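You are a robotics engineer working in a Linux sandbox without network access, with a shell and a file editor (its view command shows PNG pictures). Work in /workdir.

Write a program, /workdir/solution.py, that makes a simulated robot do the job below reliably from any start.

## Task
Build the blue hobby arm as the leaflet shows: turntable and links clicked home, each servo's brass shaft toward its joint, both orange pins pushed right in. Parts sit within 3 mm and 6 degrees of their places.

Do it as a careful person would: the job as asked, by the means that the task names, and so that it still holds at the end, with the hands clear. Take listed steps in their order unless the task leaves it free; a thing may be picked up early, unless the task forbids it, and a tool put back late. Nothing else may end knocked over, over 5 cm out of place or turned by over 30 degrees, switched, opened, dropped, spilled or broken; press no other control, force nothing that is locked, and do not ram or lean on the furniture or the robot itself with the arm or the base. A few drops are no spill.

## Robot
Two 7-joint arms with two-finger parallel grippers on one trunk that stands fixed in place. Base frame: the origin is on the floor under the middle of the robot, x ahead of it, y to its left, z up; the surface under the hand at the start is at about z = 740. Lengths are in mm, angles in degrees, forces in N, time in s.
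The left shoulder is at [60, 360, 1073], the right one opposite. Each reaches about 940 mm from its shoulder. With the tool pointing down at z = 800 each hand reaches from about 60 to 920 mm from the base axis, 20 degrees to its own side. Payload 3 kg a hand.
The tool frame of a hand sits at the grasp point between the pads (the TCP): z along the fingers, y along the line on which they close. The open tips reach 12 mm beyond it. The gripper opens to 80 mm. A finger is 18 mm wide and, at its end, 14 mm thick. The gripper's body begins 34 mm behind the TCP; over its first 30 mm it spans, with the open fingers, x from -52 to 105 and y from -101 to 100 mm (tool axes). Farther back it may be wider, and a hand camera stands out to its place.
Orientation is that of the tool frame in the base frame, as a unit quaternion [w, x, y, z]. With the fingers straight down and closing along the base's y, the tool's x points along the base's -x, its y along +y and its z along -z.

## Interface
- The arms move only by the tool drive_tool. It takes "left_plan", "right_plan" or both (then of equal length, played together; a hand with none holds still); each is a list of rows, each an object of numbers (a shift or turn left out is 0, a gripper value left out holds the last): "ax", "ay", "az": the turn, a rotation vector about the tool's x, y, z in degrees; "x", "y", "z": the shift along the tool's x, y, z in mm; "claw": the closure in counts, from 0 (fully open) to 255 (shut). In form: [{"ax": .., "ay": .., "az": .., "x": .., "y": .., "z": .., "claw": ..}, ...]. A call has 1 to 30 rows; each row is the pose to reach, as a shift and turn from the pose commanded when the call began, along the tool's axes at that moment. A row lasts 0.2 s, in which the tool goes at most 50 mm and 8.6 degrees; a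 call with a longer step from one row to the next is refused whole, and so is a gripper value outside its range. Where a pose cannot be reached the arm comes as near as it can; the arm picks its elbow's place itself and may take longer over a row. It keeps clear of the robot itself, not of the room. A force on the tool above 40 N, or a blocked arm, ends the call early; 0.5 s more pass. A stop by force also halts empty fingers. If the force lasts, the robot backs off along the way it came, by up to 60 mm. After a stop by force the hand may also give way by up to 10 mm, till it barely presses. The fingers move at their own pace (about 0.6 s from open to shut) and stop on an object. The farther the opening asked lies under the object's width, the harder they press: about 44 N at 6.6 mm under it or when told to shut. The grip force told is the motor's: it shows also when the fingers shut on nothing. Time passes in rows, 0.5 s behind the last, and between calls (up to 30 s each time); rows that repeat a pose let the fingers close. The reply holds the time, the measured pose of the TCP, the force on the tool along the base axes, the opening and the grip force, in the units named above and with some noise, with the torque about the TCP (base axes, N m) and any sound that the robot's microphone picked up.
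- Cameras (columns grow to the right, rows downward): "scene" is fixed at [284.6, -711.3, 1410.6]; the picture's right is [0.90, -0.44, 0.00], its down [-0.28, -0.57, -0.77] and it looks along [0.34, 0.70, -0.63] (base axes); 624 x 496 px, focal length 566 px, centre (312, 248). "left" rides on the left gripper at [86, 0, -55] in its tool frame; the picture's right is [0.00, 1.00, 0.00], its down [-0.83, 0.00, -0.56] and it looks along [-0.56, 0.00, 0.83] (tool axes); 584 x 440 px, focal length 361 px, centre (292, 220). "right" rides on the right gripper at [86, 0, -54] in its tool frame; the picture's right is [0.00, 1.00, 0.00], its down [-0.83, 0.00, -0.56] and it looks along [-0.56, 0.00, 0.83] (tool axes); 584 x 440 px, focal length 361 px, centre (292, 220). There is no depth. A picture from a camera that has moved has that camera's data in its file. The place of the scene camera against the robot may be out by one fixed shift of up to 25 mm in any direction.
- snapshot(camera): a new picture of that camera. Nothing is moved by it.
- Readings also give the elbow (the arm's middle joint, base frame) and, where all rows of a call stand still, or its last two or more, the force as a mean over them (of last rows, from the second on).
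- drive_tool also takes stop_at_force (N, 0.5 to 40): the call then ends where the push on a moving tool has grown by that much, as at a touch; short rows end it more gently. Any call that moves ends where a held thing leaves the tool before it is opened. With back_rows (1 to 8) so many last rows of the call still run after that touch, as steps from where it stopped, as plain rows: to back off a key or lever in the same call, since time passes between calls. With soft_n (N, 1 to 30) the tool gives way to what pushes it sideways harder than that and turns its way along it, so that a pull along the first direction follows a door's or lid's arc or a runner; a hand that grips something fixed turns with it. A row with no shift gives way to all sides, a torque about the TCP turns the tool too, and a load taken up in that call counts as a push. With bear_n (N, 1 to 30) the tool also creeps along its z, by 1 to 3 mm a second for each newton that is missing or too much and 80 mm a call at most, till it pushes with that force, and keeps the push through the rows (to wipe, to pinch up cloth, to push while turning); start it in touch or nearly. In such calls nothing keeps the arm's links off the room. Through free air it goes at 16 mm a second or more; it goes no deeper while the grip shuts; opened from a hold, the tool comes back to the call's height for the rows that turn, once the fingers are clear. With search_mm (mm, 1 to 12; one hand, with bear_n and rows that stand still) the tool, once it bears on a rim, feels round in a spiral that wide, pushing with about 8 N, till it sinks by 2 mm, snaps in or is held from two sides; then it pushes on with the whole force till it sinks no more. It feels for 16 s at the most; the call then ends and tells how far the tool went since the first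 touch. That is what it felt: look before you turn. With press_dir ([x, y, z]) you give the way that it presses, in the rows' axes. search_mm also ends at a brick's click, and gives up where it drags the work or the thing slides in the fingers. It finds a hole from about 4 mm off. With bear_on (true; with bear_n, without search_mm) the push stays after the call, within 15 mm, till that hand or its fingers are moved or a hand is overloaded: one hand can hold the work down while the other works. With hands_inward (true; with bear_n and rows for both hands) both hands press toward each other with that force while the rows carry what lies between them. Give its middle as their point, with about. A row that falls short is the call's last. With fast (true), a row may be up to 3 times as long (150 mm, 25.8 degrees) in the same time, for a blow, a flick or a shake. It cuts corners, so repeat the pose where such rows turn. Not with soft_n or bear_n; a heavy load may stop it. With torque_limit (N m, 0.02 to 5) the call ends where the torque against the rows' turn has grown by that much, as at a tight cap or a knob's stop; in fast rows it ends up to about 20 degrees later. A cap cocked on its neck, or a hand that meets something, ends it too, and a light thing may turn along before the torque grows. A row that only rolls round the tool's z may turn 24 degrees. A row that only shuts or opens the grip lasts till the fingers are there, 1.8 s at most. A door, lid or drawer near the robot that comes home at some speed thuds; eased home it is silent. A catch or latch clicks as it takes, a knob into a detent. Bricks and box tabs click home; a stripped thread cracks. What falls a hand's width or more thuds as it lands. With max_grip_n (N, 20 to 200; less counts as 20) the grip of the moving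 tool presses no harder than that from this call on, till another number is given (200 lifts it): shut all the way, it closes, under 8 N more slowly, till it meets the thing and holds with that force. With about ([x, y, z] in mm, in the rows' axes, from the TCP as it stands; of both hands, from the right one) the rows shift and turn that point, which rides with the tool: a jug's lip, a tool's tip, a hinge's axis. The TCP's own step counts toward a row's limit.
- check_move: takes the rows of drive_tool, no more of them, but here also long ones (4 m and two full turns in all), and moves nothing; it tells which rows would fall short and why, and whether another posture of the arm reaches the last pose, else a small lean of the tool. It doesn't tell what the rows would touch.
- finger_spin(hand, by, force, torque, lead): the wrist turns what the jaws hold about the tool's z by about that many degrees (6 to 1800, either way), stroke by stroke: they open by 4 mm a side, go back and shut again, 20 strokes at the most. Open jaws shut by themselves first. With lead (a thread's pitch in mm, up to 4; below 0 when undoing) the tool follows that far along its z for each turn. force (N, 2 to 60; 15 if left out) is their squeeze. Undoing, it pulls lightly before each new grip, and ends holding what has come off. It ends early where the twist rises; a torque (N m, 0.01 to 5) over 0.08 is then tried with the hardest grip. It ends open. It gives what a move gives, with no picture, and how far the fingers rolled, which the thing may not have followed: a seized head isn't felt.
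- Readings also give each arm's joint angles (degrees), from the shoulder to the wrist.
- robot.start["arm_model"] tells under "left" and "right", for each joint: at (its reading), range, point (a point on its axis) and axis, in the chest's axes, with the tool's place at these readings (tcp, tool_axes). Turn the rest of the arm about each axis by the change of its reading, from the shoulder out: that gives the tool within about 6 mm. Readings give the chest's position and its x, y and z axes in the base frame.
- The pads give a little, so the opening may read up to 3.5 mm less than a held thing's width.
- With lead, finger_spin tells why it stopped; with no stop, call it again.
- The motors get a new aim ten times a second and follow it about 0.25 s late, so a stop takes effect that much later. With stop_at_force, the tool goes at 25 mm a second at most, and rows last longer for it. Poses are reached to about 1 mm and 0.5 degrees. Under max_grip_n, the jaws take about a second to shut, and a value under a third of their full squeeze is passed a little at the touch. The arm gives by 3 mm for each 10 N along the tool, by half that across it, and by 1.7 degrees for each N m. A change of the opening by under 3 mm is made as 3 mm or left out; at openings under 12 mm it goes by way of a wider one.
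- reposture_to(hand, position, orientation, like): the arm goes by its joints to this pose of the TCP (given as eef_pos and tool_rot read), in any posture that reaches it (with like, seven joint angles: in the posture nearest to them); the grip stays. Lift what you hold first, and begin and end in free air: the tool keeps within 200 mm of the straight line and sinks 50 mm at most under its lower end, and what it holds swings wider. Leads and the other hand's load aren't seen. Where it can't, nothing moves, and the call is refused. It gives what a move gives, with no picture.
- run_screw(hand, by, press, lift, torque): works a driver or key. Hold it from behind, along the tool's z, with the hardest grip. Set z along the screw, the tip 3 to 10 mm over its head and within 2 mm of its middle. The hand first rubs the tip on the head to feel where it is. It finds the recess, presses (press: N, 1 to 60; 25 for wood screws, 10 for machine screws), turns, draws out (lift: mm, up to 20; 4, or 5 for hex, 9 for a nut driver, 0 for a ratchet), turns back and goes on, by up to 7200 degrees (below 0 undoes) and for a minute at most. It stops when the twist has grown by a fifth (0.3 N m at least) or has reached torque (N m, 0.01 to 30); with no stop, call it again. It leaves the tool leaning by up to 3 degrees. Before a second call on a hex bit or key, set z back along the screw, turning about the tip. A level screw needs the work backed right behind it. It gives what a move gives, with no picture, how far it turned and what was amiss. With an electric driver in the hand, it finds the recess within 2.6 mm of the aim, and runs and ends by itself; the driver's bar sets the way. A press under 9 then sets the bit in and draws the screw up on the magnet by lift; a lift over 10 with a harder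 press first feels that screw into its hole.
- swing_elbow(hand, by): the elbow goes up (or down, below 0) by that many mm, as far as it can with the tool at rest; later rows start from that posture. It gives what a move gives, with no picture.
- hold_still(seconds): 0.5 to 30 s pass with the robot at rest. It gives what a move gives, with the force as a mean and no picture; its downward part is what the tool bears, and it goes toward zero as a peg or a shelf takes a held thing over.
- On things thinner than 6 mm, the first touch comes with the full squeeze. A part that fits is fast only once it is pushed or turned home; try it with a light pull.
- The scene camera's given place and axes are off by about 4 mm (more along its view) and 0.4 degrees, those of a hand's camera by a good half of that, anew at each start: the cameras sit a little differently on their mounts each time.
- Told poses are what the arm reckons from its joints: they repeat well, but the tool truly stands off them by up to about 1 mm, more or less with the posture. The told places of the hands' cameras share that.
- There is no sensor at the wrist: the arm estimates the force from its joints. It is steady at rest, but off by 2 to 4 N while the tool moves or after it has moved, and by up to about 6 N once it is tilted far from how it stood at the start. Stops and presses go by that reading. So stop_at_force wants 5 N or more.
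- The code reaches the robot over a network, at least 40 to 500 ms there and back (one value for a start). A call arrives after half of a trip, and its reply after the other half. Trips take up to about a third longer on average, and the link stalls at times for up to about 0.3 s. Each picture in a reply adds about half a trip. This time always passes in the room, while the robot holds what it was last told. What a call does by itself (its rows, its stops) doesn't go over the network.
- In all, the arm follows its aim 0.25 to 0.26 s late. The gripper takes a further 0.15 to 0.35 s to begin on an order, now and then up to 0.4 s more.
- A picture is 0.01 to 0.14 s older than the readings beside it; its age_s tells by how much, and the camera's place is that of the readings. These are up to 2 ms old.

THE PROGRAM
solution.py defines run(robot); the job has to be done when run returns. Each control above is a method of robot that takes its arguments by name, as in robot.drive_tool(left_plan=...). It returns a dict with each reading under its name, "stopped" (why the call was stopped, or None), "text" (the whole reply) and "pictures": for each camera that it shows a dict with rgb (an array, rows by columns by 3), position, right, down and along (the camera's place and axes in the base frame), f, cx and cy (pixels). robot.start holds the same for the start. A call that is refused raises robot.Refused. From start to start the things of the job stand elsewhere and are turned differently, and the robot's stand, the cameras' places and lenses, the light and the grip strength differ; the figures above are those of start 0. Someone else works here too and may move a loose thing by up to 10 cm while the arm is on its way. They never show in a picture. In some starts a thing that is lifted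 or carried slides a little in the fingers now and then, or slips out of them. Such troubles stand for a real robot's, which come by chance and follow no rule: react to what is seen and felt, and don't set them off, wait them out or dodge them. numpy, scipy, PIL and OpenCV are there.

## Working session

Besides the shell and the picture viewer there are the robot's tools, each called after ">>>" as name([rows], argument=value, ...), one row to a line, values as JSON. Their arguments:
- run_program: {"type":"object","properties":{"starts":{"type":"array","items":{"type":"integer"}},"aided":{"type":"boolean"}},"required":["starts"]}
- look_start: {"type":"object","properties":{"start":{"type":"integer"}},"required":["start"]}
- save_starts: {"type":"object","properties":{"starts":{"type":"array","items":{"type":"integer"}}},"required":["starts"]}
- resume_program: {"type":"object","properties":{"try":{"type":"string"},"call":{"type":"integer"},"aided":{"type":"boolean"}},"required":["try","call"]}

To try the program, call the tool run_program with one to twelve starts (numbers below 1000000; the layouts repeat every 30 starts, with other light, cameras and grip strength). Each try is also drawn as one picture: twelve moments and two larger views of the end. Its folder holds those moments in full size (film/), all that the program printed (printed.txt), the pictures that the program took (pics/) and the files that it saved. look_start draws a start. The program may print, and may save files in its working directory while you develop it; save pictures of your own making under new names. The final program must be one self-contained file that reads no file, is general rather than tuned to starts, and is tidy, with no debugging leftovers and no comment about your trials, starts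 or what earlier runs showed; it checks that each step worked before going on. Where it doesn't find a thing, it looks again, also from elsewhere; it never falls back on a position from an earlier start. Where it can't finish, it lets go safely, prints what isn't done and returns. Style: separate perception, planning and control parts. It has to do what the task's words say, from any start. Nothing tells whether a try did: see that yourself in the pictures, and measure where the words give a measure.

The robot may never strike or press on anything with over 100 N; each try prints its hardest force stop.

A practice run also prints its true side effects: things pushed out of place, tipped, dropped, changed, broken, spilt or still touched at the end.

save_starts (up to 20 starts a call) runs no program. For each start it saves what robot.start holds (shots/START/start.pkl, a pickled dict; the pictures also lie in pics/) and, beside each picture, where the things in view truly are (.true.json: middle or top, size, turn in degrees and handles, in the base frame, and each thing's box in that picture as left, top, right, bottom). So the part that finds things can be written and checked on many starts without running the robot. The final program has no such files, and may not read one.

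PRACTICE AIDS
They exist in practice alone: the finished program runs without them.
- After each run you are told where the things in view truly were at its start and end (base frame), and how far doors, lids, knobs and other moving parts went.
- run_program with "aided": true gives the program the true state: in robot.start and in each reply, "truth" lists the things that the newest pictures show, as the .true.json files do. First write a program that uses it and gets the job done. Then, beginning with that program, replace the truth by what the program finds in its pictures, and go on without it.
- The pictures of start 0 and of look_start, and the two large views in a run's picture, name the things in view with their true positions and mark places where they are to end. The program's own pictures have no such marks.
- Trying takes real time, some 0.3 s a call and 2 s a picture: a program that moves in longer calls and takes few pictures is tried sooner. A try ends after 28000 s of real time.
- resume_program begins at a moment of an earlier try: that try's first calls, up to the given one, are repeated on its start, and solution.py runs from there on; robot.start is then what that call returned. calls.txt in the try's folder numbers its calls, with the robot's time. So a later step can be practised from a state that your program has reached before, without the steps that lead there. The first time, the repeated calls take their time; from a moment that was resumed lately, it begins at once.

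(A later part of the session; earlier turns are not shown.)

```bash
cd /workdir && sed -n 330,600p src/j_build.py
```

```text
            machine.lean(helper, 22)
        try:
            yield
        finally:
            if touch is not None:
                machine.glide(helper, slid(touch, 38 * Z), 5)

    def insert(self, step, fitting, goal):
        """Slides the load, which is lined up, into its seat."""
        machine, hand, way = self.machine, self.holder, -unit(fitting.lift)
        for before in (4, 7, 10, 12.5):
            machine.glide(hand, slid(goal, fitting.lift + before * way), 2)
        self.check_load()
        unloaded, end = machine.force(hand), slid(goal, -(1.5 if step.clicks else 0.5) * way)
        for _ in range(3):
            if machine.feel(hand, end, 6, 30) < 1.8 or np.linalg.norm(machine.force(hand) - unloaded) > 3.5:
                break
        self.check_load()
        if (end - machine.tool(hand))[:3, 3] @ way > 3:
            machine.glide(hand, slid(goal, fitting.lift), 5)
            raise Trouble(f"the {step.kind.name} does not go in")

    def fit(self, step, fitting):
        """Puts the load into its seat, and returns it as a thing of the scene."""
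        machine, hand = self.machine, self.holder
        self.park(other(hand))
        with self.attempt(fitting.tool):
            self.travel(hand, slid(fitting.tool, fitting.lift), fitting.joints)
        self.check_load()
        tools = [fitting.tool, slid(fitting.tool, fitting.retreat)]
        eye = (machine.tool(hand) @ machine.rigs[hand].mount)[:3, 3]
        watched = self.look_at(self.helper(hand, tools), self.joint_points(step, self.held), 170, [eye])
        self.check_load()
        goal = self.line_up(step, fitting, [hand, other(hand)][:1 + watched])
        with self.steadied(step, hand, tools):
            self.insert(step, fitting, goal)
            return self.release(fitting)

    def press(self, step, part, force):
        """Pushes a part with the fingertips: with a force till it snaps in, or with none just as far as its seat.
        Returns whether it snapped."""
        machine, seat = self.machine, self.scene.seat(step)
        way = seat[:3, :3] @ step.way
        out = (seat - part.pose)[:3, 3] @ way
        touches = {hand: self.planner.touches(Mover(arm, self.space(part), arm.home, 0), part, step.button, way, out)
                   for hand, arm in machine.arms.items()}
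        hand = min(HANDS, key=lambda hand: step.cost(hand) + (touches[hand][0][0] if touches[hand] else np.inf))
        self.park(other(hand))
        touch = self.poke(hand, touches[hand], way)
        if touch is None:
            return False
        view = self.view(hand)
        self.scene.anchor(self.scene.parent(step), [view], [])
        touch = machine.tool(hand) @ inverse(view.tool) @ touch
        with self.steadied(step, hand, [touch]):
            for before in (14, 8, 3):
                machine.glide(hand, slid(touch, -before * way), 4)
            if not force:
                machine.feel(hand, slid(touch, (out - 0.5) * way), 6)
            snapped = force > 0 and machine.push(hand, way, force)
            machine.glide(hand, slid(touch, -30 * way), 6)
        return snapped

    def click_again(self):
        """After a catch was heard to let go, presses on the parts, from the lowest up, till one snaps in."""
        self.machine.popped = False
        for step, part in zip(STEPS, self.scene.built[1:]):
            if (step.clicks or step.kind is LARGE_SERVO) and self.press(step, part, 32):
                return

    def measure(self, step, part):
        """How far a part that was put in stands out of its seat, or None if it is not seen in it."""
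        earlier = []
        for _ in range(2):
            earlier = self.close_views(self.joint_points(step, part), 2, 170, earlier)
            out = self.scene.standing_out(step, part, earlier)
            if out is not None:
                return out
        return None

    def finish(self, step, part):
        """Checks a part that was put in, and presses it till it is home."""
        fast = not step.clicks
        for force in (31, 35, 35, None):
            out = self.measure(step, part)
            if out is not None and out < 1.0 and (fast or not force):
                return
            if out is not None and force:
                fast |= self.press(step, part, force * step.clicks)
            else:
                raise Trouble(f"the {step.kind.name} is not home")


class Builder(Fitter):
    """Goes through the leaflet's steps."""

    def __init__(self, robot):
        super().__init__(robot)
        self.in_the_way = []

    @property
    def steps_left(self):
        return STEPS[len(self.scene.built) - 1:] if self.scene else STEPS

    @property
    def meeting_spot(self):
        return np.array([self.scene.base.centre[0] - 220, 0, TABLE + 150])

    def deliver(self, step):
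        """Puts the load in, or else passes it to the other hand, or else lays it down."""
        space, seat, planner = self.space(), self.scene.seat(step), self.planner
        fitting = best_of(planner.fittings(space, step, seat, [self.grip], [self.holder]))
        if fitting:
            part = self.fit(step, fitting)
            if self.machine.popped:
                self.click_again()
            self.finish(step, part)
            return self.scene.built.append(part)
        holding = Access(self.machine.arms[self.holder], space, self.load, self.grip, Z, None, 0)
        holding.extra = 0
        takers = planner.fittings(space, step, seat, grips_of(step.kind), [other(self.holder)])
        handover = best_of(handovers([holding], takers, self.meeting_spot))
        return self.hand_over(handover) if handover else self.lay_down()

    def best_pick(self, space, step, seat, picks):
        """The pick that leads to a fitting at the least cost, by itself or through a handover, or None."""
        direct = self.planner.direct(space, step, seat, picks)
        options = [(direct.cost + direct.extra, direct.chosen[0])] if direct else []
        if picks and (not direct or options[0][0] > 7):
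            takers = self.planner.fittings(space, step, seat, grips_of(step.kind))
            handover = best_of(handovers(picks, takers, self.meeting_spot))
            options += [(handover.cost + handover.extra + 1, handover.giver)] if handover else []
        return min(options, key=lambda option: option[0], default=(0, None))[1]

    def make_room(self, point, wanted):
        """Sets aside a loose thing near a point, other than the one that is wanted."""
        nearness = {thing: np.linalg.norm(thing.probes - point, axis=1).min() for thing in self.scene.loose()}
        for thing in sorted(nearness, key=nearness.get):
            if thing is not wanted and nearness[thing] < 150 and self.set_aside(thing, self.inspect(thing)):
                return
        raise Trouble(f"there is no room to work on the {wanted.kind.name}")

    def fetch(self, step):
        """Picks up the part for a step; where that cannot lead to its seat, moves it or what is in the way."""
        seat = self.scene.seat(step)
        if not self.scene.loose(step.kind):
            return self.find(step.kind, seat[:3, 3])
        thing = min(self.scene.loose(step.kind), key=lambda thing: np.linalg.norm(thing.centre - seat[:3, 3]))
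        views, space = self.inspect(thing), self.space(thing)
        out, aside, _ = misplacement(step, seat, thing.pose)
        is_in = aside < 6 and out < step.depth
        lift = -(seat[:3, :3] @ step.way) * (step.depth + 15) if is_in else 60 * Z
        pick = self.best_pick(space, step, seat, self.planner.picks(space, thing, lift))
        if pick:
            self.grasp(thing, pick, views)
        elif not best_of(self.planner.fittings(space, step, seat, grips_of(step.kind))):
            self.make_room(seat[:3, 3], thing)
        elif not self.set_aside(thing, views):
            self.make_room(thing.centre, thing)

    def access_cost(self, step, seat, thing, space, later):
        """What it costs to get a part from a space to its seat in a later one."""
        picks = self.planner.picks(space, thing)
        plan = self.planner.direct(later, step, seat, picks) or best_of(picks)
        return plan.cost + plan.extra + 5 * isinstance(plan, Access) if plan else np.inf

    def crowded(self):
        """The loose parts that lie on the base, or will be hard to get at once the arm stands beside them."""
        base, waiting = self.scene.base, self.scene.loose()
        seats, standing, found = {BASE: base.pose}, [], []
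        for step in STEPS:
            seat = seats[step.kind] = seats[step.parent] @ step.seat
            distances = {thing: np.linalg.norm((thing.probes - base.centre)[:, :2], axis=1).min()
                         for thing in waiting if thing.kind is step.kind}
            thing = min(distances, key=distances.get, default=None)
            if thing and standing and distances[thing] < 190:
                space = self.space(thing, *set(self.scene.loose()) - set(waiting))
                later = space.plus(*standing)
                costs = [self.access_cost(step, seat, thing, each, later) for each in (space, later)]
                found += [thing] * bool(distances[thing] < 50 or costs[1] > costs[0] + 1)
            waiting = [each for each in waiting if each is not thing]
            standing.append((step.kind.shape, seat))
        return found

    def advance(self, step):
        """Does the next thing that leads on to a step."""
        self.check_load()
        if self.load and self.load.kind is step.kind and not self.grip.is_rough:
            self.deliver(step)
        elif self.load:
            self.lay_down()
        elif self.last_seen:
            self.find(*self.last_seen.popitem())
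        elif self.machine.popped:
            self.click_again()
        elif self.in_the_way:
            thing = self.in_the_way[0]
            if thing not in self.scene.things or not self.set_aside(thing, self.inspect(thing)):
                del self.in_the_way[0]
        else:
            self.fetch(step)

    def build(self):
        self.survey()
        self.in_the_way = self.crowded()
        self.assemble()

    def assemble(self):
        for step in self.steps_left:
            tries = 20 + 4 * len(self.in_the_way)
            while step in self.steps_left:
                if not tries:
                    raise Trouble(f"the {step.kind.name} could not be fitted")
                try:
                    tries -= 1
                    self.advance(step)
                except Trouble as trouble:
                    print(f"Trying again: {trouble}.")
        if self.machine.popped:
            self.click_again()
        for step, part in zip(STEPS, self.scene.built[1:]):
            if step.kind is PIN:
                self.finish(step, part)

    def withdraw(self):
        """Lays down what is still held, and takes both hands clear."""
        for action in [self.lay_down] * bool(self.load) + [partial(self.park, hand) for hand in 2 * HANDS]:
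            try:
                action()
            except Trouble as trouble:
                print(f"While withdrawing: {trouble}.")


def run(robot):
    builder = Builder(robot)
    try:
        builder.build()
        print("The arm is built.")
    except Trouble as trouble:
        parts = ", ".join(step.kind.name for step in builder.steps_left)
        print(f"Not done: {trouble}. Still to be fitted: {parts or 'nothing'}.")
    builder.withdraw()
```

```bash
cd /workdir && cat src/g_arm.py
```

```text
# ============================================================== PLANNING

HANDS = ("left", "right")
SIDE = {"left": 1, "right": -1}
DOWNWARD = np.diag([-1.0, 1.0, -1.0])


def other(hand):
    return "left" if hand == "right" else "right"


class Arm:
    """The kinematics of one arm. Joint angles are in radians."""

    BALL_RADII = np.array([95, 85, 75, 75, 75, 70, 65, 65, 65, 62, 55, 55, 52], float)

    def __init__(self, start, hand):
        model, chest = start["arm_model"][hand], np.array(start["chest position"])
        self.hand = hand
        self.home = np.radians(model["at"])
        self.low, self.high = np.radians(model["range"]).T
        self.high[5] = min(self.high[5], math.radians(140))
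        self.points, self.axes = np.array(model["point"]) + chest, unit(model["axis"])
        self.tool = pose(Rotation.from_matrix(np.array(model["tool_axes"]).T).as_matrix(), model["tcp"] + chest)
        self.skews = np.cross(np.eye(3), self.axes[:, None])
        self.samples, self.sample_tools = self.sample_postures()
        self.index = cKDTree(self.features(self.sample_tools))

    def forward(self, joints):
        """The tool's poses, and a point and the axis of every joint."""
        turns = np.atleast_2d(joints) - self.home
        count = len(turns)
        spin, place = np.broadcast_to(np.eye(3), (count, 3, 3)), np.zeros((count, 3))
        points, axes = np.empty((count, 7, 3)), np.empty((count, 7, 3))
        for i, skew in enumerate(self.skews):
            points[:, i], axes[:, i] = spin @ self.points[i] + place, spin @ self.axes[i]
            angle = turns[:, i, None, None]
            spin = spin @ (np.eye(3) + np.sin(angle) * skew + (1 - np.cos(angle)) * (skew @ skew))
            place = points[:, i] - spin @ self.points[i]
        moves = np.tile(np.eye(4), (count, 1, 1))
        moves[:, :3, :3], moves[:, :3, 3] = spin, place
        return moves @ self.tool, points, axes

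    def balls(self, joints):
        """The centres of balls that cover the links up to the wrist."""
        tools, points, axes = self.forward(joints)
        shoulder, upper, elbow, wrist = points[:, 0], points[:, 2], points[:, 3], points[:, 5]
        centres = [shoulder - 170 * Z, shoulder]
        centres += [shoulder + share * (upper - shoulder) for share in (0.4, 0.8)]
        centres += [elbow + share * (wrist - elbow) for share in (0, 0.2, 0.4, 0.6, 0.8, 1)]
        centres += [wrist + side * axes[:, 5] for side in (-65, 65)]
        return np.stack(centres + [(wrist + tools[:, :3, 3] - 207 * tools[:, :3, 2]) / 2], 1)

    def sample_postures(self):
        """Postures with the elbow up and the hand over the table, as seeds for solve."""
        reach = np.radians([[-95, -60, -75, 30, -150, -25, 0], [95, 85, 75, 165, 150, 130, 0]])
        joints = np.random.default_rng(0).uniform(*reach, (60000, 7))
        tools = self.forward(joints)[0]
        inside = ((tools[:, :3, 3] > (200, -700, TABLE - 40)) & (tools[:, :3, 3] < (1000, 700, TABLE + 520))).all(1)
        keep = inside & (tools[:, 2, 2] < 0.6)
        return joints[keep], tools[keep]

    @staticmethod
    def features(tools):
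        return np.hstack([tools[:, :3, 3] / 250, tools[:, :3, 2]])

    def strain(self, joints):
        """How awkward postures are: near a limit, stretched out or with the elbow swung out."""
        share = (2 * joints - self.low - self.high) / (self.high - self.low)
        stretch = np.maximum(math.radians(60) - joints[..., 3], 0)
        return 1.5 * (share ** 8).sum(-1) + 0.3 * joints[..., 2] ** 2 + 0.08 * joints[..., 4] ** 2 + 3 * stretch ** 2

    def solve(self, goals, seeds, ease=True, margin=6):
        """Joint angles that reach the goals, and whether they do."""
        joints = np.broadcast_to(seeds, (len(goals), 7)).copy()
        low, high = self.low + math.radians(margin), self.high - math.radians(margin)
        for rounds_left in range(26 if ease else 12, -1, -1):
            tools, points, axes = self.forward(joints)
            spin = Rotation.from_matrix(goals[:, :3, :3] @ np.swapaxes(tools[:, :3, :3], 1, 2)).as_rotvec()
            error = np.hstack([(goals[:, :3, 3] - tools[:, :3, 3]) / 300, spin])
            size = np.linalg.norm(error, axis=1)
            if not rounds_left:
                return joints, size < 0.003
            error *= np.minimum(1, 0.5 / (size + 1e-9))[:, None]
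            rates = np.concatenate([np.cross(axes, tools[:, None, :3, 3] - points) / 300, axes], 2)
            pull = np.zeros_like(joints)
            if ease and rounds_left > 5:
                pull = -0.5 * ((2 * joints - low - high) / (high - low)) ** 7 - joints * (0, 0, 0.12, 0, 0.03, 0, 0)
            jacobian = np.swapaxes(rates, 1, 2)
            wanted = error[..., None] - jacobian @ pull[..., None]
            step = pull + (rates @ np.linalg.solve(jacobian @ rates + 3e-4 * np.eye(6), wanted))[..., 0]
            joints = np.clip(joints + step, low, high)

    def postures(self, goals, near, count=2):
        """Several tries at each goal: joint angles (goals x tries x 7) and costs (inf: not reached)."""
        nearest = self.index.query(self.features(goals), count)[1]
        seeds, tools = self.samples[nearest], self.sample_tools[nearest]
        across = np.swapaxes(tools[..., :3, :2], -1, -2) @ goals[:, None, :3, :1]
        roll = np.arctan2(across[..., 1, 0], across[..., 0, 0]) * np.sign(self.axes[6] @ self.tool[:3, 2])
        middle = (self.low[6] + self.high[6]) / 2
        seeds[..., 6] = (roll - middle + np.pi) % (2 * np.pi) + middle - np.pi
        seeds = np.concatenate([seeds, np.tile(near, (len(goals), 1, 1))], 1)
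        joints, reached = self.solve(np.repeat(goals, count + 1, 0), seeds.reshape(-1, 7))
        cost = np.where(reached, self.strain(joints) + 0.04 * np.abs(joints - near).sum(1), np.inf)
        return joints.reshape(len(goals), -1, 7), cost.reshape(len(goals), -1)


class Space:
    """All that a hand has to keep clear of: the table, shaped things, clutter and balls."""

    def __init__(self, bodies, clutter=None, balls=()):
        self.bodies, self.clutter, self.balls = bodies, clutter, balls

    def plus(self, *bodies):
        return Space(self.bodies + list(bodies), self.clutter, self.balls)

    def beside(self, arm, joints, opening):
        """This space with an arm standing in it."""
        tool, balls = arm.forward(joints)[0][0], zip(arm.balls(joints)[0], Arm.BALL_RADII)
        return Space(self.bodies + [(hand_shape(round(opening)), tool)], self.clutter, [*self.balls, *balls])

    def gaps(self, frames, points, limit):
        """How far the points, carried by each of the frames, are from anything."""
        middle = (points.min(0) + points.max(0)) / 2
        reach = np.linalg.norm(points - middle, axis=1).max() + limit
        centres = apply(frames, middle[None])[:, 0]
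        placed_points = apply(frames.astype(np.float32), points)
        gaps = np.minimum(placed_points[..., 2] - TABLE, limit)
        if self.clutter:
            gaps = np.minimum(gaps, self.clutter.gap(placed_points))
        for shape, where in self.bodies:
            local = apply(inverse(where), centres)
            near = np.linalg.norm(local - np.clip(local, shape.low, shape.high), axis=1) < reach
            if near.any():
                local = apply((inverse(where) @ frames[near]).astype(np.float32), points)
                gaps[near] = np.minimum(gaps[near], shape.gap(local, limit))
        for centre, radius in self.balls:
            near = np.linalg.norm(centres - centre, axis=1) < reach + radius
            gaps[near] = np.minimum(gaps[near], np.linalg.norm(placed_points[near] - centre, axis=2) - radius)
        return gaps

    def hidden(self, eye, points):
        """Which of the points the eye cannot see."""
        hidden, ways = np.zeros(len(points), bool), unit(points - eye)
        for shape, where in self.bodies:
            if np.linalg.norm(np.cross(apply(where, shape.centre) - eye, ways), axis=1).min() < shape.radius:
                hidden |= shape.hits(apply(inverse(where), eye), apply(inverse(where), points))[0] < 1
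        return hidden

    def hand_room(self, tools, opening, enough=8):
        """The spare room round a hand at each pose; below 0 it touches something."""
        points, needs = hand_points(round(opening))
        batches = np.array_split(tools, len(tools) // 150 + 1)
        return np.concatenate([(self.gaps(batch, points, enough + 8) - needs).min(1) for batch in batches])

    def part_room(self, poses, kind, enough=8):
        points = np.vstack([kind.skin[0][::3], kind.shape.creases[0][::3]]).astype(np.float32)
        return self.gaps(poses, points, enough).min(1)

    def arm_room(self, arm, joints):
        centres = arm.balls(joints)[:, 4:].reshape(-1, 3).astype(np.float32)
        gaps = self.gaps(np.eye(4)[None], centres, 110)[0].reshape(-1, len(Arm.BALL_RADII) - 4)
        return (gaps - Arm.BALL_RADII[4:]).min(1) - 10


class Mover:
    """Plans the moves of one arm through a space, with its opening and its load, which may be off by the doubt."""

    def __init__(self, arm, space, joints, opening, load=None, doubt=0):
        self.arm, self.space, self.joints, self.opening = arm, space, joints, opening
        self.load, self.doubt = load, doubt

    def room(self, tools, enough=14):
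        room = self.space.hand_room(tools, self.opening, enough)
        if self.load:
            round_load = self.space.part_room(tools @ self.load.pose, self.load.kind, enough + self.doubt)
            room = np.minimum(room, round_load - self.doubt)
        return room

    def postures(self, goals):
        """The best posture at each goal that keeps the arm clear, and its cost."""
        joints, costs = self.arm.postures(goals, self.joints)
        reached = np.isfinite(costs)
        if reached.any():
            costs[reached] += np.where(self.space.arm_room(self.arm, joints[reached]) < 0, np.inf, 0)
        best = np.arange(len(goals)), costs.argmin(1)
        return joints[best], costs[best]

    def is_free(self, start, end, margin):
        """Whether the joints can turn straight from one posture to another with a margin. Close to its
        ends, the way needs no more room than they have."""
        length = np.abs(end - start) @ (700, 700, 550, 550, 330, 300, 130)
        shares = np.linspace(0, 1, int(length / (10 + margin)) + 3)
        joints = start + (end - start) * shares[:, None]
        room = np.minimum(self.room(self.arm.forward(joints)[0]), self.space.arm_room(self.arm, joints) + 10)
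        allowed = np.minimum(room[0] + 0.05 * length * shares, room[-1] + 0.05 * length * (1 - shares)) - 0.5
        return bool((room >= np.minimum(allowed, margin)).all())

    def by_ways(self, joints, extra):
        """Postures near one with the hand raised or drawn back, or shifted by some extra offsets."""
        tool = self.arm.forward(joints)[0][0]
        back = unit(self.arm.points[0] - tool[:3, 3]) * (1, 1, 0)
        offsets = [70 * Z, 150 * Z, 240 * Z + 60 * back, 100 * Z + 140 * back, 40 * Z - 80 * tool[:3, 2],
                   280 * Z + 200 * back, *extra]
        goals = np.array([shift(offset) @ tool for offset in offsets])
        found, reached = self.arm.solve(goals, joints, margin=2)
        return [*found[reached], np.concatenate([self.arm.home[:4], joints[4:]]),
                np.concatenate([self.arm.home[:6], joints[6:]])]

    def path(self, goal, margin=12, extra=()):
        """Postures that lead to the goal through free air, or None."""
        if self.is_free(self.joints, goal, margin):
            return [goal]
        vias = np.array(self.by_ways(self.joints, extra) + self.by_ways(goal, extra) + [self.arm.home])
        clear = (self.room(self.arm.forward(vias)[0]) > margin) & (self.space.arm_room(self.arm, vias) > margin - 10)
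        nodes = np.vstack([self.joints, goal, vias[clear]])
        lengths = np.abs(nodes[:, None] - nodes) @ (2, 2, 1, 1.5, 0.5, 0.5, 0.3) + 0.5
        lengths[0, 1] = lengths[1, 0] = np.inf
        checked = set()
        for _ in range(150):
            before = dijkstra(lengths, indices=0, return_predecessors=True)[1]
            if before[1] < 0:
                break
            route = [1]
            while route[0]:
                route.insert(0, before[route[0]])
            for a, b in sorted(zip(route, route[1:]), key=min):
                if (a, b) not in checked and not self.is_free(nodes[a], nodes[b], margin):
                    lengths[a, b] = lengths[b, a] = np.inf
                    break
                checked.add((a, b))
            else:
                return list(nodes[route[1:]])
        return None

    def tight_path(self, goal):
        """Like path, but with less room to spare and more ways tried."""
        mover = Mover(self.arm, self.space, self.joints, self.opening, self.load, self.doubt / 4)
        return mover.path(goal, 5, np.vstack([50 * sphere(18)[:12], 130 * sphere(18)[:11]]))

    def stages(self, start, end):
        """The way between two postures, cut so that the tool goes nearly straight in each stage."""
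        track = self.arm.forward(np.linspace(start, end, 17))[0][:, :3, 3]
        aside = np.linalg.norm(track - np.linspace(track[0], track[-1], 17), axis=1).max()
        if aside < 110 and track[:, 2].min() > min(track[0, 2], track[-1, 2]) - 30:
            return [end]
        middle = (start + end) / 2
        return self.stages(start, middle) + self.stages(middle, end)
```

```bash
cd /workdir && cat src/h_plan.py
```

```text
class Grip:
    """A way to hold a thing: the tool's pose in the thing's frame, the width between the pads, and a cost.
    In a rough grip the thing may turn as the jaws close."""

    def __init__(self, tool, width, cost=0.0, is_rough=False):
        self.tool, self.width, self.cost, self.is_rough = tool, width, cost, is_rough

    def explains(self, opening):
        """Whether shut jaws that read this opening hold the thing so."""
        return max(0 if self.is_rough else self.width - 4.5, EMPTY_JAWS) < opening < self.width + 3

    def opening(self, spare):
        return round(min(max(self.width + spare, 13), 80))


@lru_cache(None)
def grips_of(kind):
    grips, symmetric = [], len(kind.symmetries) > 1
    for middle, axis, width, cost in kind.sites:
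        points, needs = hand_points(round(width + 4))
        along = unit(np.cross(axis, Y) if axis[2] else -Z)
        for closing in (axis,) if symmetric else (axis, -axis):
            level = pose(np.array([np.cross(closing, along), closing, along]).T, middle)
            for short, extra in ((0, 0), (4, 0.6), (7, 2)):
                tools = np.array([level @ turn(Y, angle) @ shift(0, 0, -PAD_MIDDLE - short)
                                  for angle in range(0, 360, 15 if symmetric else 10)])
                clear = (kind.shape.gap(apply(tools, points), 10) - needs).min(1) > 0
                grips += [Grip(tool, width, cost + extra) for tool in tools[clear]]
    return grips


def pinches(thing):
    """Rough grips, from all directions above a thing, on whatever of it comes between the pads."""
    points, normals, _ = thing.kind.skin
    leans = [np.eye(4)] + [turn(Z, heading) @ turn(Y, tilt) for tilt in (14, 28, 40) for heading in range(0, 360, 30)]
    turns = np.array([lean @ pose(DOWNWARD) @ turn(Z, roll) for lean in leans for roll in range(0, 360, 20)])
    spots, grips = spread(points, 50), []
    for axes in (inverse(thing.pose) @ turns)[:, :3, :3]:
        local, facing = points @ axes, normals @ axes[:, 1]
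        centres = local[spots] - 5 * Z
        between = (np.abs(local - centres[:, None] - 1.5 * Z) < (9, 34, 8.5)).all(2)
        contacts, costs = [], 0
        for side in (-1, 1):
            out = np.where(between, side * local[:, 1], -np.inf)
            touched = (out > out.max(1, keepdims=True) - 3) & (side * facing > 0.8)
            counts = np.maximum(touched.sum(1), 1)
            contacts.append(touched @ local / counts[:, None])
            contacts[-1][:, 1] = side * out.max(1)
            costs += np.where(counts > 4, 8 / counts + 8 * (1 - touched @ (side * facing) / counts), np.inf)
        span, centres[:, 1] = contacts[1] - contacts[0], (contacts[0] + contacts[1])[:, 1] / 2
        costs += np.linalg.norm(centres @ axes.T - thing.kind.mass_centre, axis=1) / 40
        opposed = np.isfinite(costs) & (np.hypot(span[:, 0], span[:, 2]) < 0.35 * span[:, 1] + 2)
        grips += [Grip(pose(axes, axes @ centres[i]), round(span[i, 1] + 1), costs[i], is_rough=True)
                  for i in np.flatnonzero(opposed)]
    return grips


def slid(tools, offsets):
    out = np.broadcast_to(tools, np.broadcast_shapes(tools.shape, np.shape(offsets)[:-1] + (4, 4))).copy()
    out[..., :3, 3] += offsets
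    return out


def track(tool, way, length):
    """Poses along a straight way, closer together at its start."""
    return slid(tool, np.array([0, 0.1, 0.24, 0.42, 0.68, 1])[:, None] * length * way)


def crowding(room):
    """The cost of having little spare room."""
    return np.where(room < 0, np.inf, 1.2 * np.exp(-np.maximum(room, 0) / 2.5))


def follows(arm, space, joints, goals):
    """Whether an arm can go from a posture to some nearby poses without a change of posture."""
    found, reached = arm.solve(np.array(goals), joints, ease=False, margin=4)
    return reached.all() and np.abs(found - joints).max() < 0.6 and space.arm_room(arm, found).min() > 0


class Access:
    """How a hand gets at a thing at some place: with which grip and posture, along which
    way (lift) the thing leaves the place, and along which (retreat) the empty hand does."""

    RETREAT = 55.0

    def __init__(self, arm, space, thing, grip, lift, joints, cost):
        self.arm, self.space, self.thing, self.grip, self.lift = arm, space, thing, grip, lift
        self.joints, self.cost, self.tool = joints, cost, thing.pose @ grip.tool
        self.opening = self.retreat = None

    @cached_property
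    def extra(self):
        """What a close check adds to the cost; it also settles the opening and the retreat."""
        loaded = track(self.tool, self.lift, 1)
        rooms = self.space.hand_room(loaded, self.grip.width, 14)
        round_load = self.space.part_room(slid(self.thing.pose, self.lift)[None], self.thing.kind)[0]
        cost = (crowding(rooms.min() + 0.5) + crowding(rooms[-1] - 5) + crowding(round_load - 2)) / 2
        with_thing, least = self.space.plus(self.thing.body), np.inf
        for spare, dearer in ((14, 0), (7, 0.5)) if np.isfinite(cost) else ():
            for way in (-self.tool[:3, 2], unit(self.lift)):
                empty = track(self.tool, way, self.RETREAT)
                rooms = with_thing.hand_room(empty, self.grip.opening(spare), 14)
                own = dearer + crowding(rooms.min()) + crowding(rooms[-1] - 5) / 2
                if own < least - 0.05 and follows(self.arm, self.space, self.joints, [empty[-1], loaded[-1]]):
                    least, self.opening, self.retreat = own, self.grip.opening(spare), way * self.RETREAT
        return float(cost + least)


class Combination:
    """Several choices, of which each is made at its best."""

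    def __init__(self, cost, *choices):
        self.choices, self.cost = choices, cost + sum(min(option.cost for option in choice) for choice in choices)
        self.own_cost, self.chosen = cost, []

    @cached_property
    def extra(self):
        for choice in self.choices:
            self.chosen.append(best_of(choice, 12))
            if not self.chosen[-1]:
                return np.inf
        return self.own_cost + sum(option.cost + option.extra for option in self.chosen) - self.cost


def best_of(options, limit=120):
    """The cheapest of some options, with no more close checks than needed; None if all fail."""
    best, least = None, np.inf
    for option in sorted(options, key=lambda option: option.cost)[:limit]:
        if option.cost + 0.3 < least and option.cost + option.extra < least:
            best, least = option, option.cost + option.extra
    return best


def by_grip(accesses):
    groups = {}
    for access in accesses:
        groups.setdefault((access.arm, access.grip), []).append(access)
    return groups


def pairings(picks, placings):
    """The combinations of a pick and a placing by one hand with one grip."""
    picks, placings = by_grip(picks), by_grip(placings)
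    return [Combination(key[1].cost, picks[key], placings[key]) for key in picks if key in placings]


def varied(accesses, count):
    """The cheapest accesses, less those whose grips are much like one of a cheaper access."""
    left, kept = sorted(accesses, key=lambda access: access.cost + access.grip.cost), []
    features = np.array([[*access.grip.tool[:3, 3] / 7, *access.grip.tool[:3, ::2].ravel() / 0.35] for access in left])
    open_ones = np.ones(len(left), bool)
    while open_ones.any() and len(kept) < count:
        kept.append(left[open_ones.argmax()])
        open_ones &= np.linalg.norm(features - features[open_ones.argmax()], axis=1) > 1
    return kept


class Handover:
    """A part goes from the hand of one access to that of another, in the air near a spot."""

    SPARE = 12

    def __init__(self, giver, taker, spot, room):
        self.giver, self.taker, self.spot = giver, taker, spot
        self.cost = sum(access.cost + access.grip.cost for access in (giver, taker)) + 2 * crowding(room)
        self.where = self.postures = None

    def meetings(self):
        """Poses of the part at which each hand points to the other's side."""
        giving, taking = self.giver.grip.tool[:3, 2], self.taker.grip.tool[:3, 2]
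        across = SIDE[self.taker.arm.hand] * Y
        level = pose(Rotation.align_vectors([across], [giving - taking])[0].as_matrix())
        level = level @ shift(-(self.giver.grip.tool + self.taker.grip.tool)[:3, 3] / 2)
        return np.array([shift(self.spot + height * Z) @ turn(Z, yaw) @ turn(Y, roll) @ level
                         for height in (0, 70) for yaw in (0, -30, 30) for roll in range(0, 360, 30)])

    @cached_property
    def extra(self):
        """What a close check adds to the cost; it also settles where and in which postures the hands meet."""
        pair, kind = (self.giver, self.taker), self.taker.thing.kind
        for one, another in (pair, pair[::-1]):
            near = Space([(kind.shape, shift(2 * TABLE * Z)),
                          (hand_shape(another.grip.opening(self.SPARE)), shift(2 * TABLE * Z) @ another.grip.tool)])
            way = track(shift(2 * TABLE * Z) @ one.grip.tool, -one.grip.tool[:3, 2], Access.RETREAT)
            if near.hand_room(way, one.grip.opening(self.SPARE)).min() < 0:
                return np.inf
        if not np.isfinite(self.giver.extra + self.taker.extra):
            return np.inf
        space, places = self.taker.space, self.meetings()
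        for access in pair:
            tools = places @ access.grip.tool
            places = places[(tools[:, 2, 2] < 0.35) & (space.hand_room(tools, 40, 30) > 25)]
            if not len(places):
                return np.inf
        joints, costs = zip(*[Mover(a.arm, space, a.arm.home, 40).postures(places @ a.grip.tool) for a in pair])
        costs = sum(costs) + (places[:, 2, 3] - self.spot[2]) / 200
        for i in np.argsort(costs)[:min(6, np.isfinite(costs).sum())]:
            if all(self.keeps_clear(pair[a], joints[a][i], pair[1 - a], joints[1 - a][i], places[i]) for a in (0, 1)):
                self.where, self.postures = places[i], (joints[0][i], joints[1][i])
                return self.giver.extra + self.taker.extra + costs[i]
        return np.inf

    def keeps_clear(self, access, joints, another, its_joints, where):
        tool = where @ access.grip.tool
        links = Space([], balls=list(zip(another.arm.balls(its_joints)[0], Arm.BALL_RADII)))
        space = self.taker.space.beside(another.arm, its_joints, 40)
        return links.hand_room(tool[None], 40)[0] > 5 and follows(
            access.arm, space, joints, [tool, tool @ shift(-Access.RETREAT * Z)])


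def handovers(givers, takers, spot):
    """The handovers from some accesses to others in which the hands seem to miss each other."""
    found = []
    for hand in HANDS:
        own = varied([access for access in givers if access.arm.hand == hand], 40)
        others = varied([access for access in takers if access.arm.hand != hand], 150)
        points = hand_points(30)[0][spread(hand_points(30)[0], 260)]
        for giver in own if others else ():
            tools = (inverse(giver.grip.tool) @ np.array([taker.grip.tool for taker in others])).astype(np.float32)
            rooms = hand_shape(30).gap(apply(tools, points), 14).min(1) - 5
            found += [Handover(giver, taker, spot, room) for taker, room in zip(others, rooms) if room > 0]
    return found


def sight(heading, dip):
    return (turn(Z, heading) @ turn(Y, dip))[:3, 0]


def look_pose(mount, eye, heading, dip):
    """The tool's pose at which its camera is at the eye and looks so."""
    camera = shift(eye) @ turn(Z, heading) @ turn(Y, 90 + dip) @ turn(Z, 90)
    return camera @ inverse(mount)


class Planner:
    """Chooses grips, places and viewpoints for two arms. It shuns the poses of the tool that have failed."""

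    def __init__(self, arms):
        self.arms, self.failed = arms, []

    def shunning(self, tools):
        failures = sum((np.linalg.norm((tools - bad)[:, :3, 3], axis=1) < 8) & (angle_between(tools, bad) < 25)
                       for bad in self.failed)
        return np.where(failures > 1, np.inf, 3.0 * failures)

    def accesses(self, space, kind, places, grips, lift, hands):
        """The accesses to a thing at any of some places that pass a first check."""
        if not grips:
            return []
        tools = (places[:, None] @ np.array([grip.tool for grip in grips])).reshape(-1, 4, 4)
        openings = np.tile([grip.opening(7) for grip in grips], len(places))
        lowest = tools[:, 2, 3] + (tools[:, 2, :3] @ hand_shape(20).corners.T).min(1)
        left = np.flatnonzero((tools[:, 2, 2] < 0.3) & (lowest > TABLE))
        room = np.full(len(tools), -1.0)
        for opening in set(openings[left]):
            own = left[openings[left] == opening]
            room[own] = space.hand_room(tools[own], opening)
        left, found = np.flatnonzero(room > 0), []
        for arm in [self.arms[hand] for hand in hands] if len(left) else ():
            joints, costs = Mover(arm, space, arm.home, 80).postures(tools[left])
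            costs += crowding(room[left]) / 2 + self.shunning(tools[left])
            found += [Access(arm, space, Thing(kind, places[place]), grips[grip], lift, posture, cost)
                      for place, grip, posture, cost in zip(*divmod(left, len(grips)), joints, costs) if cost < np.inf]
        return found

    def picks(self, space, thing, lift=60 * Z):
        return self.accesses(space, thing.kind, thing.pose @ thing.kind.symmetries, grips_of(thing.kind), lift, HANDS)

    def rough_picks(self, space, thing):
        found = self.accesses(space, thing.kind, thing.pose[None], pinches(thing), 80 * Z, HANDS)
        return [pick for pick in found
                if Space([thing.body]).hand_room(pick.tool[None], pick.grip.opening(7))[0] > 0]

    def fittings(self, space, step, seat, grips, hands=HANDS):
        """The accesses by which a held part can be put into its seat."""
        way = seat[:3, :3] @ step.way
        places = slid(seat @ step.kind.symmetries, -step.shortfall * way)
        found = self.accesses(space, step.kind, places, grips, -way * (step.depth + 15 - step.shortfall), hands)
        for access in found:
            hand, along = access.arm.hand, access.tool[:3, 2]
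            access.cost += 0.6 * (1 - along @ way) + 1.5 * max(SIDE[hand] * along[1], 0) + step.cost(hand)
        return found

    def direct(self, space, step, seat, picks):
        """The best pick and fitting with one grip, or None."""
        grips = list(dict.fromkeys(pick.grip for pick in picks))
        return best_of(pairings(picks, self.fittings(space, step, seat, grips)))

    def touches(self, mover, thing, button, way, depth):
        """Costs, poses and postures with which shut jaws touch a point of a thing (which is not in the mover's space)
        and can push it on by a depth; the best first."""
        frame = pose(Rotation.align_vectors([way], [Z])[0].as_matrix(), apply(thing.pose, button))
        tilts = np.tile(np.arange(-75, 76, 15), 12)
        tools = np.array([frame @ turn(Z, 30 * (i // 11)) @ turn(Y, tilt) @ shift(8.8 * np.sign(tilt), 0, -11.7)
                          for i, tilt in enumerate(tilts)])
        space, with_thing = mover.space, mover.space.plus(thing.body)
        room = np.min([space.hand_room(slid(tools, (depth + 1) * way), 0)]
                      + [with_thing.hand_room(slid(tools, -back * way), 0) for back in (8, 18, 30)], 0)
        tools, costs = tools[room > 0], (crowding(room) + np.abs(tilts) / 60)[room > 0]
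        if not len(tools):
            return []
        joints, strains = Mover(mover.arm, space, mover.arm.home, 0).postures(tools)
        costs += strains
        return [(costs[i], tools[i], joints[i]) for i in np.argsort(costs)[:8] if np.isfinite(costs[i])
                and follows(mover.arm, space, joints[i], slid(tools[i], np.array([[-30], [depth + 5]]) * way))]

    def lookouts(self, mover, mount, points, distance, unlike=()):
        """Poses and postures from which a hand's camera sees some points well, and not from
        the same side as some other eyes; the best first."""
        middle = points.mean(0)
        aims = list(product(range(0, 360, 20), (22, 38, 54, 70), (1, 1.3, 1.8, 2.5)))
        ways = np.array([sight(heading, dip) for heading, dip, _ in aims])
        eyes = middle - ways * distance * np.array(aims)[:, 2:]
        tools = np.array([look_pose(mount, eye, heading, dip) for eye, (heading, dip, _) in zip(eyes, aims)])
        costs = crowding(mover.room(tools) - 10) + 1.5 * np.log(np.array(aims)[:, 2])
        for eye in unlike:
            costs += 2.5 * (ways @ unit(middle - eye)) ** 2
        left = np.flatnonzero(np.isfinite(costs))
        if not len(left):
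            return []
        joints, strains = mover.postures(tools[left])
        costs[left] += strains
        for i in left[np.isfinite(strains)]:
            costs[i] += 8 * mover.space.hidden(eyes[i], points).mean()
        return [(tools[left[i]], joints[i]) for i in np.argsort(costs[left]) if np.isfinite(strains[i])]

    def layings(self, space, thing, grips, hands, base):
        """The accesses by which a thing can be laid down on a bare spot away from the base: so that it rests
        firmly, best of all as it is used, or else as it is turned now."""
        kind, (spots, room) = thing.kind, space.clutter.bare_spots(18)
        radius = kind.shape.radius
        for shape, where in space.bodies:
            room = np.minimum(room, cKDTree(apply(where, shape.creases[0])[:, :2]).query(spots[:, :2])[0])
        from_base = np.linalg.norm((spots - base.centre)[:, :2], axis=1)
        worth = (np.minimum(room - radius, 70) - np.maximum(190 + radius / 2 - from_base, 0)
                 - 0.15 * np.linalg.norm((spots - (450, 0, 0))[:, :2], axis=1))
        worth[(room < radius + 12) | (spots[:, 0] > base.centre[0])] = -np.inf
        rests = [*kind.firm_rests, *kind.laid([(thing.pose[2, :3], 1)])]
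        turned = np.array([turn(Z, yaw) @ shift(*-apply(rest, kind.shape.centre)[:2], 0.5) @ rest @ same
                           for rest in rests for yaw in range(0, 360, 30)
                           for same in kind.symmetries[:8 if kind is PIN else 2]])
        places = []
        while len(places) < 3 and np.isfinite(worth.max()):
            places.append(slid(turned, spots[worth.argmax()]))
            worth[np.linalg.norm(spots - spots[worth.argmax()], axis=1) < 80] = -np.inf
        found = self.accesses(space, kind, np.vstack(places), grips, 60 * Z, hands) if places else []
        for laying in found:
            up = laying.thing.pose[2, :3]
            laying.cost += 0.7 * (up[2] < 0.9) + 4 * ((kind.firm_rests[:, 2, :3] @ up).max() < 0.99)
        return found
```

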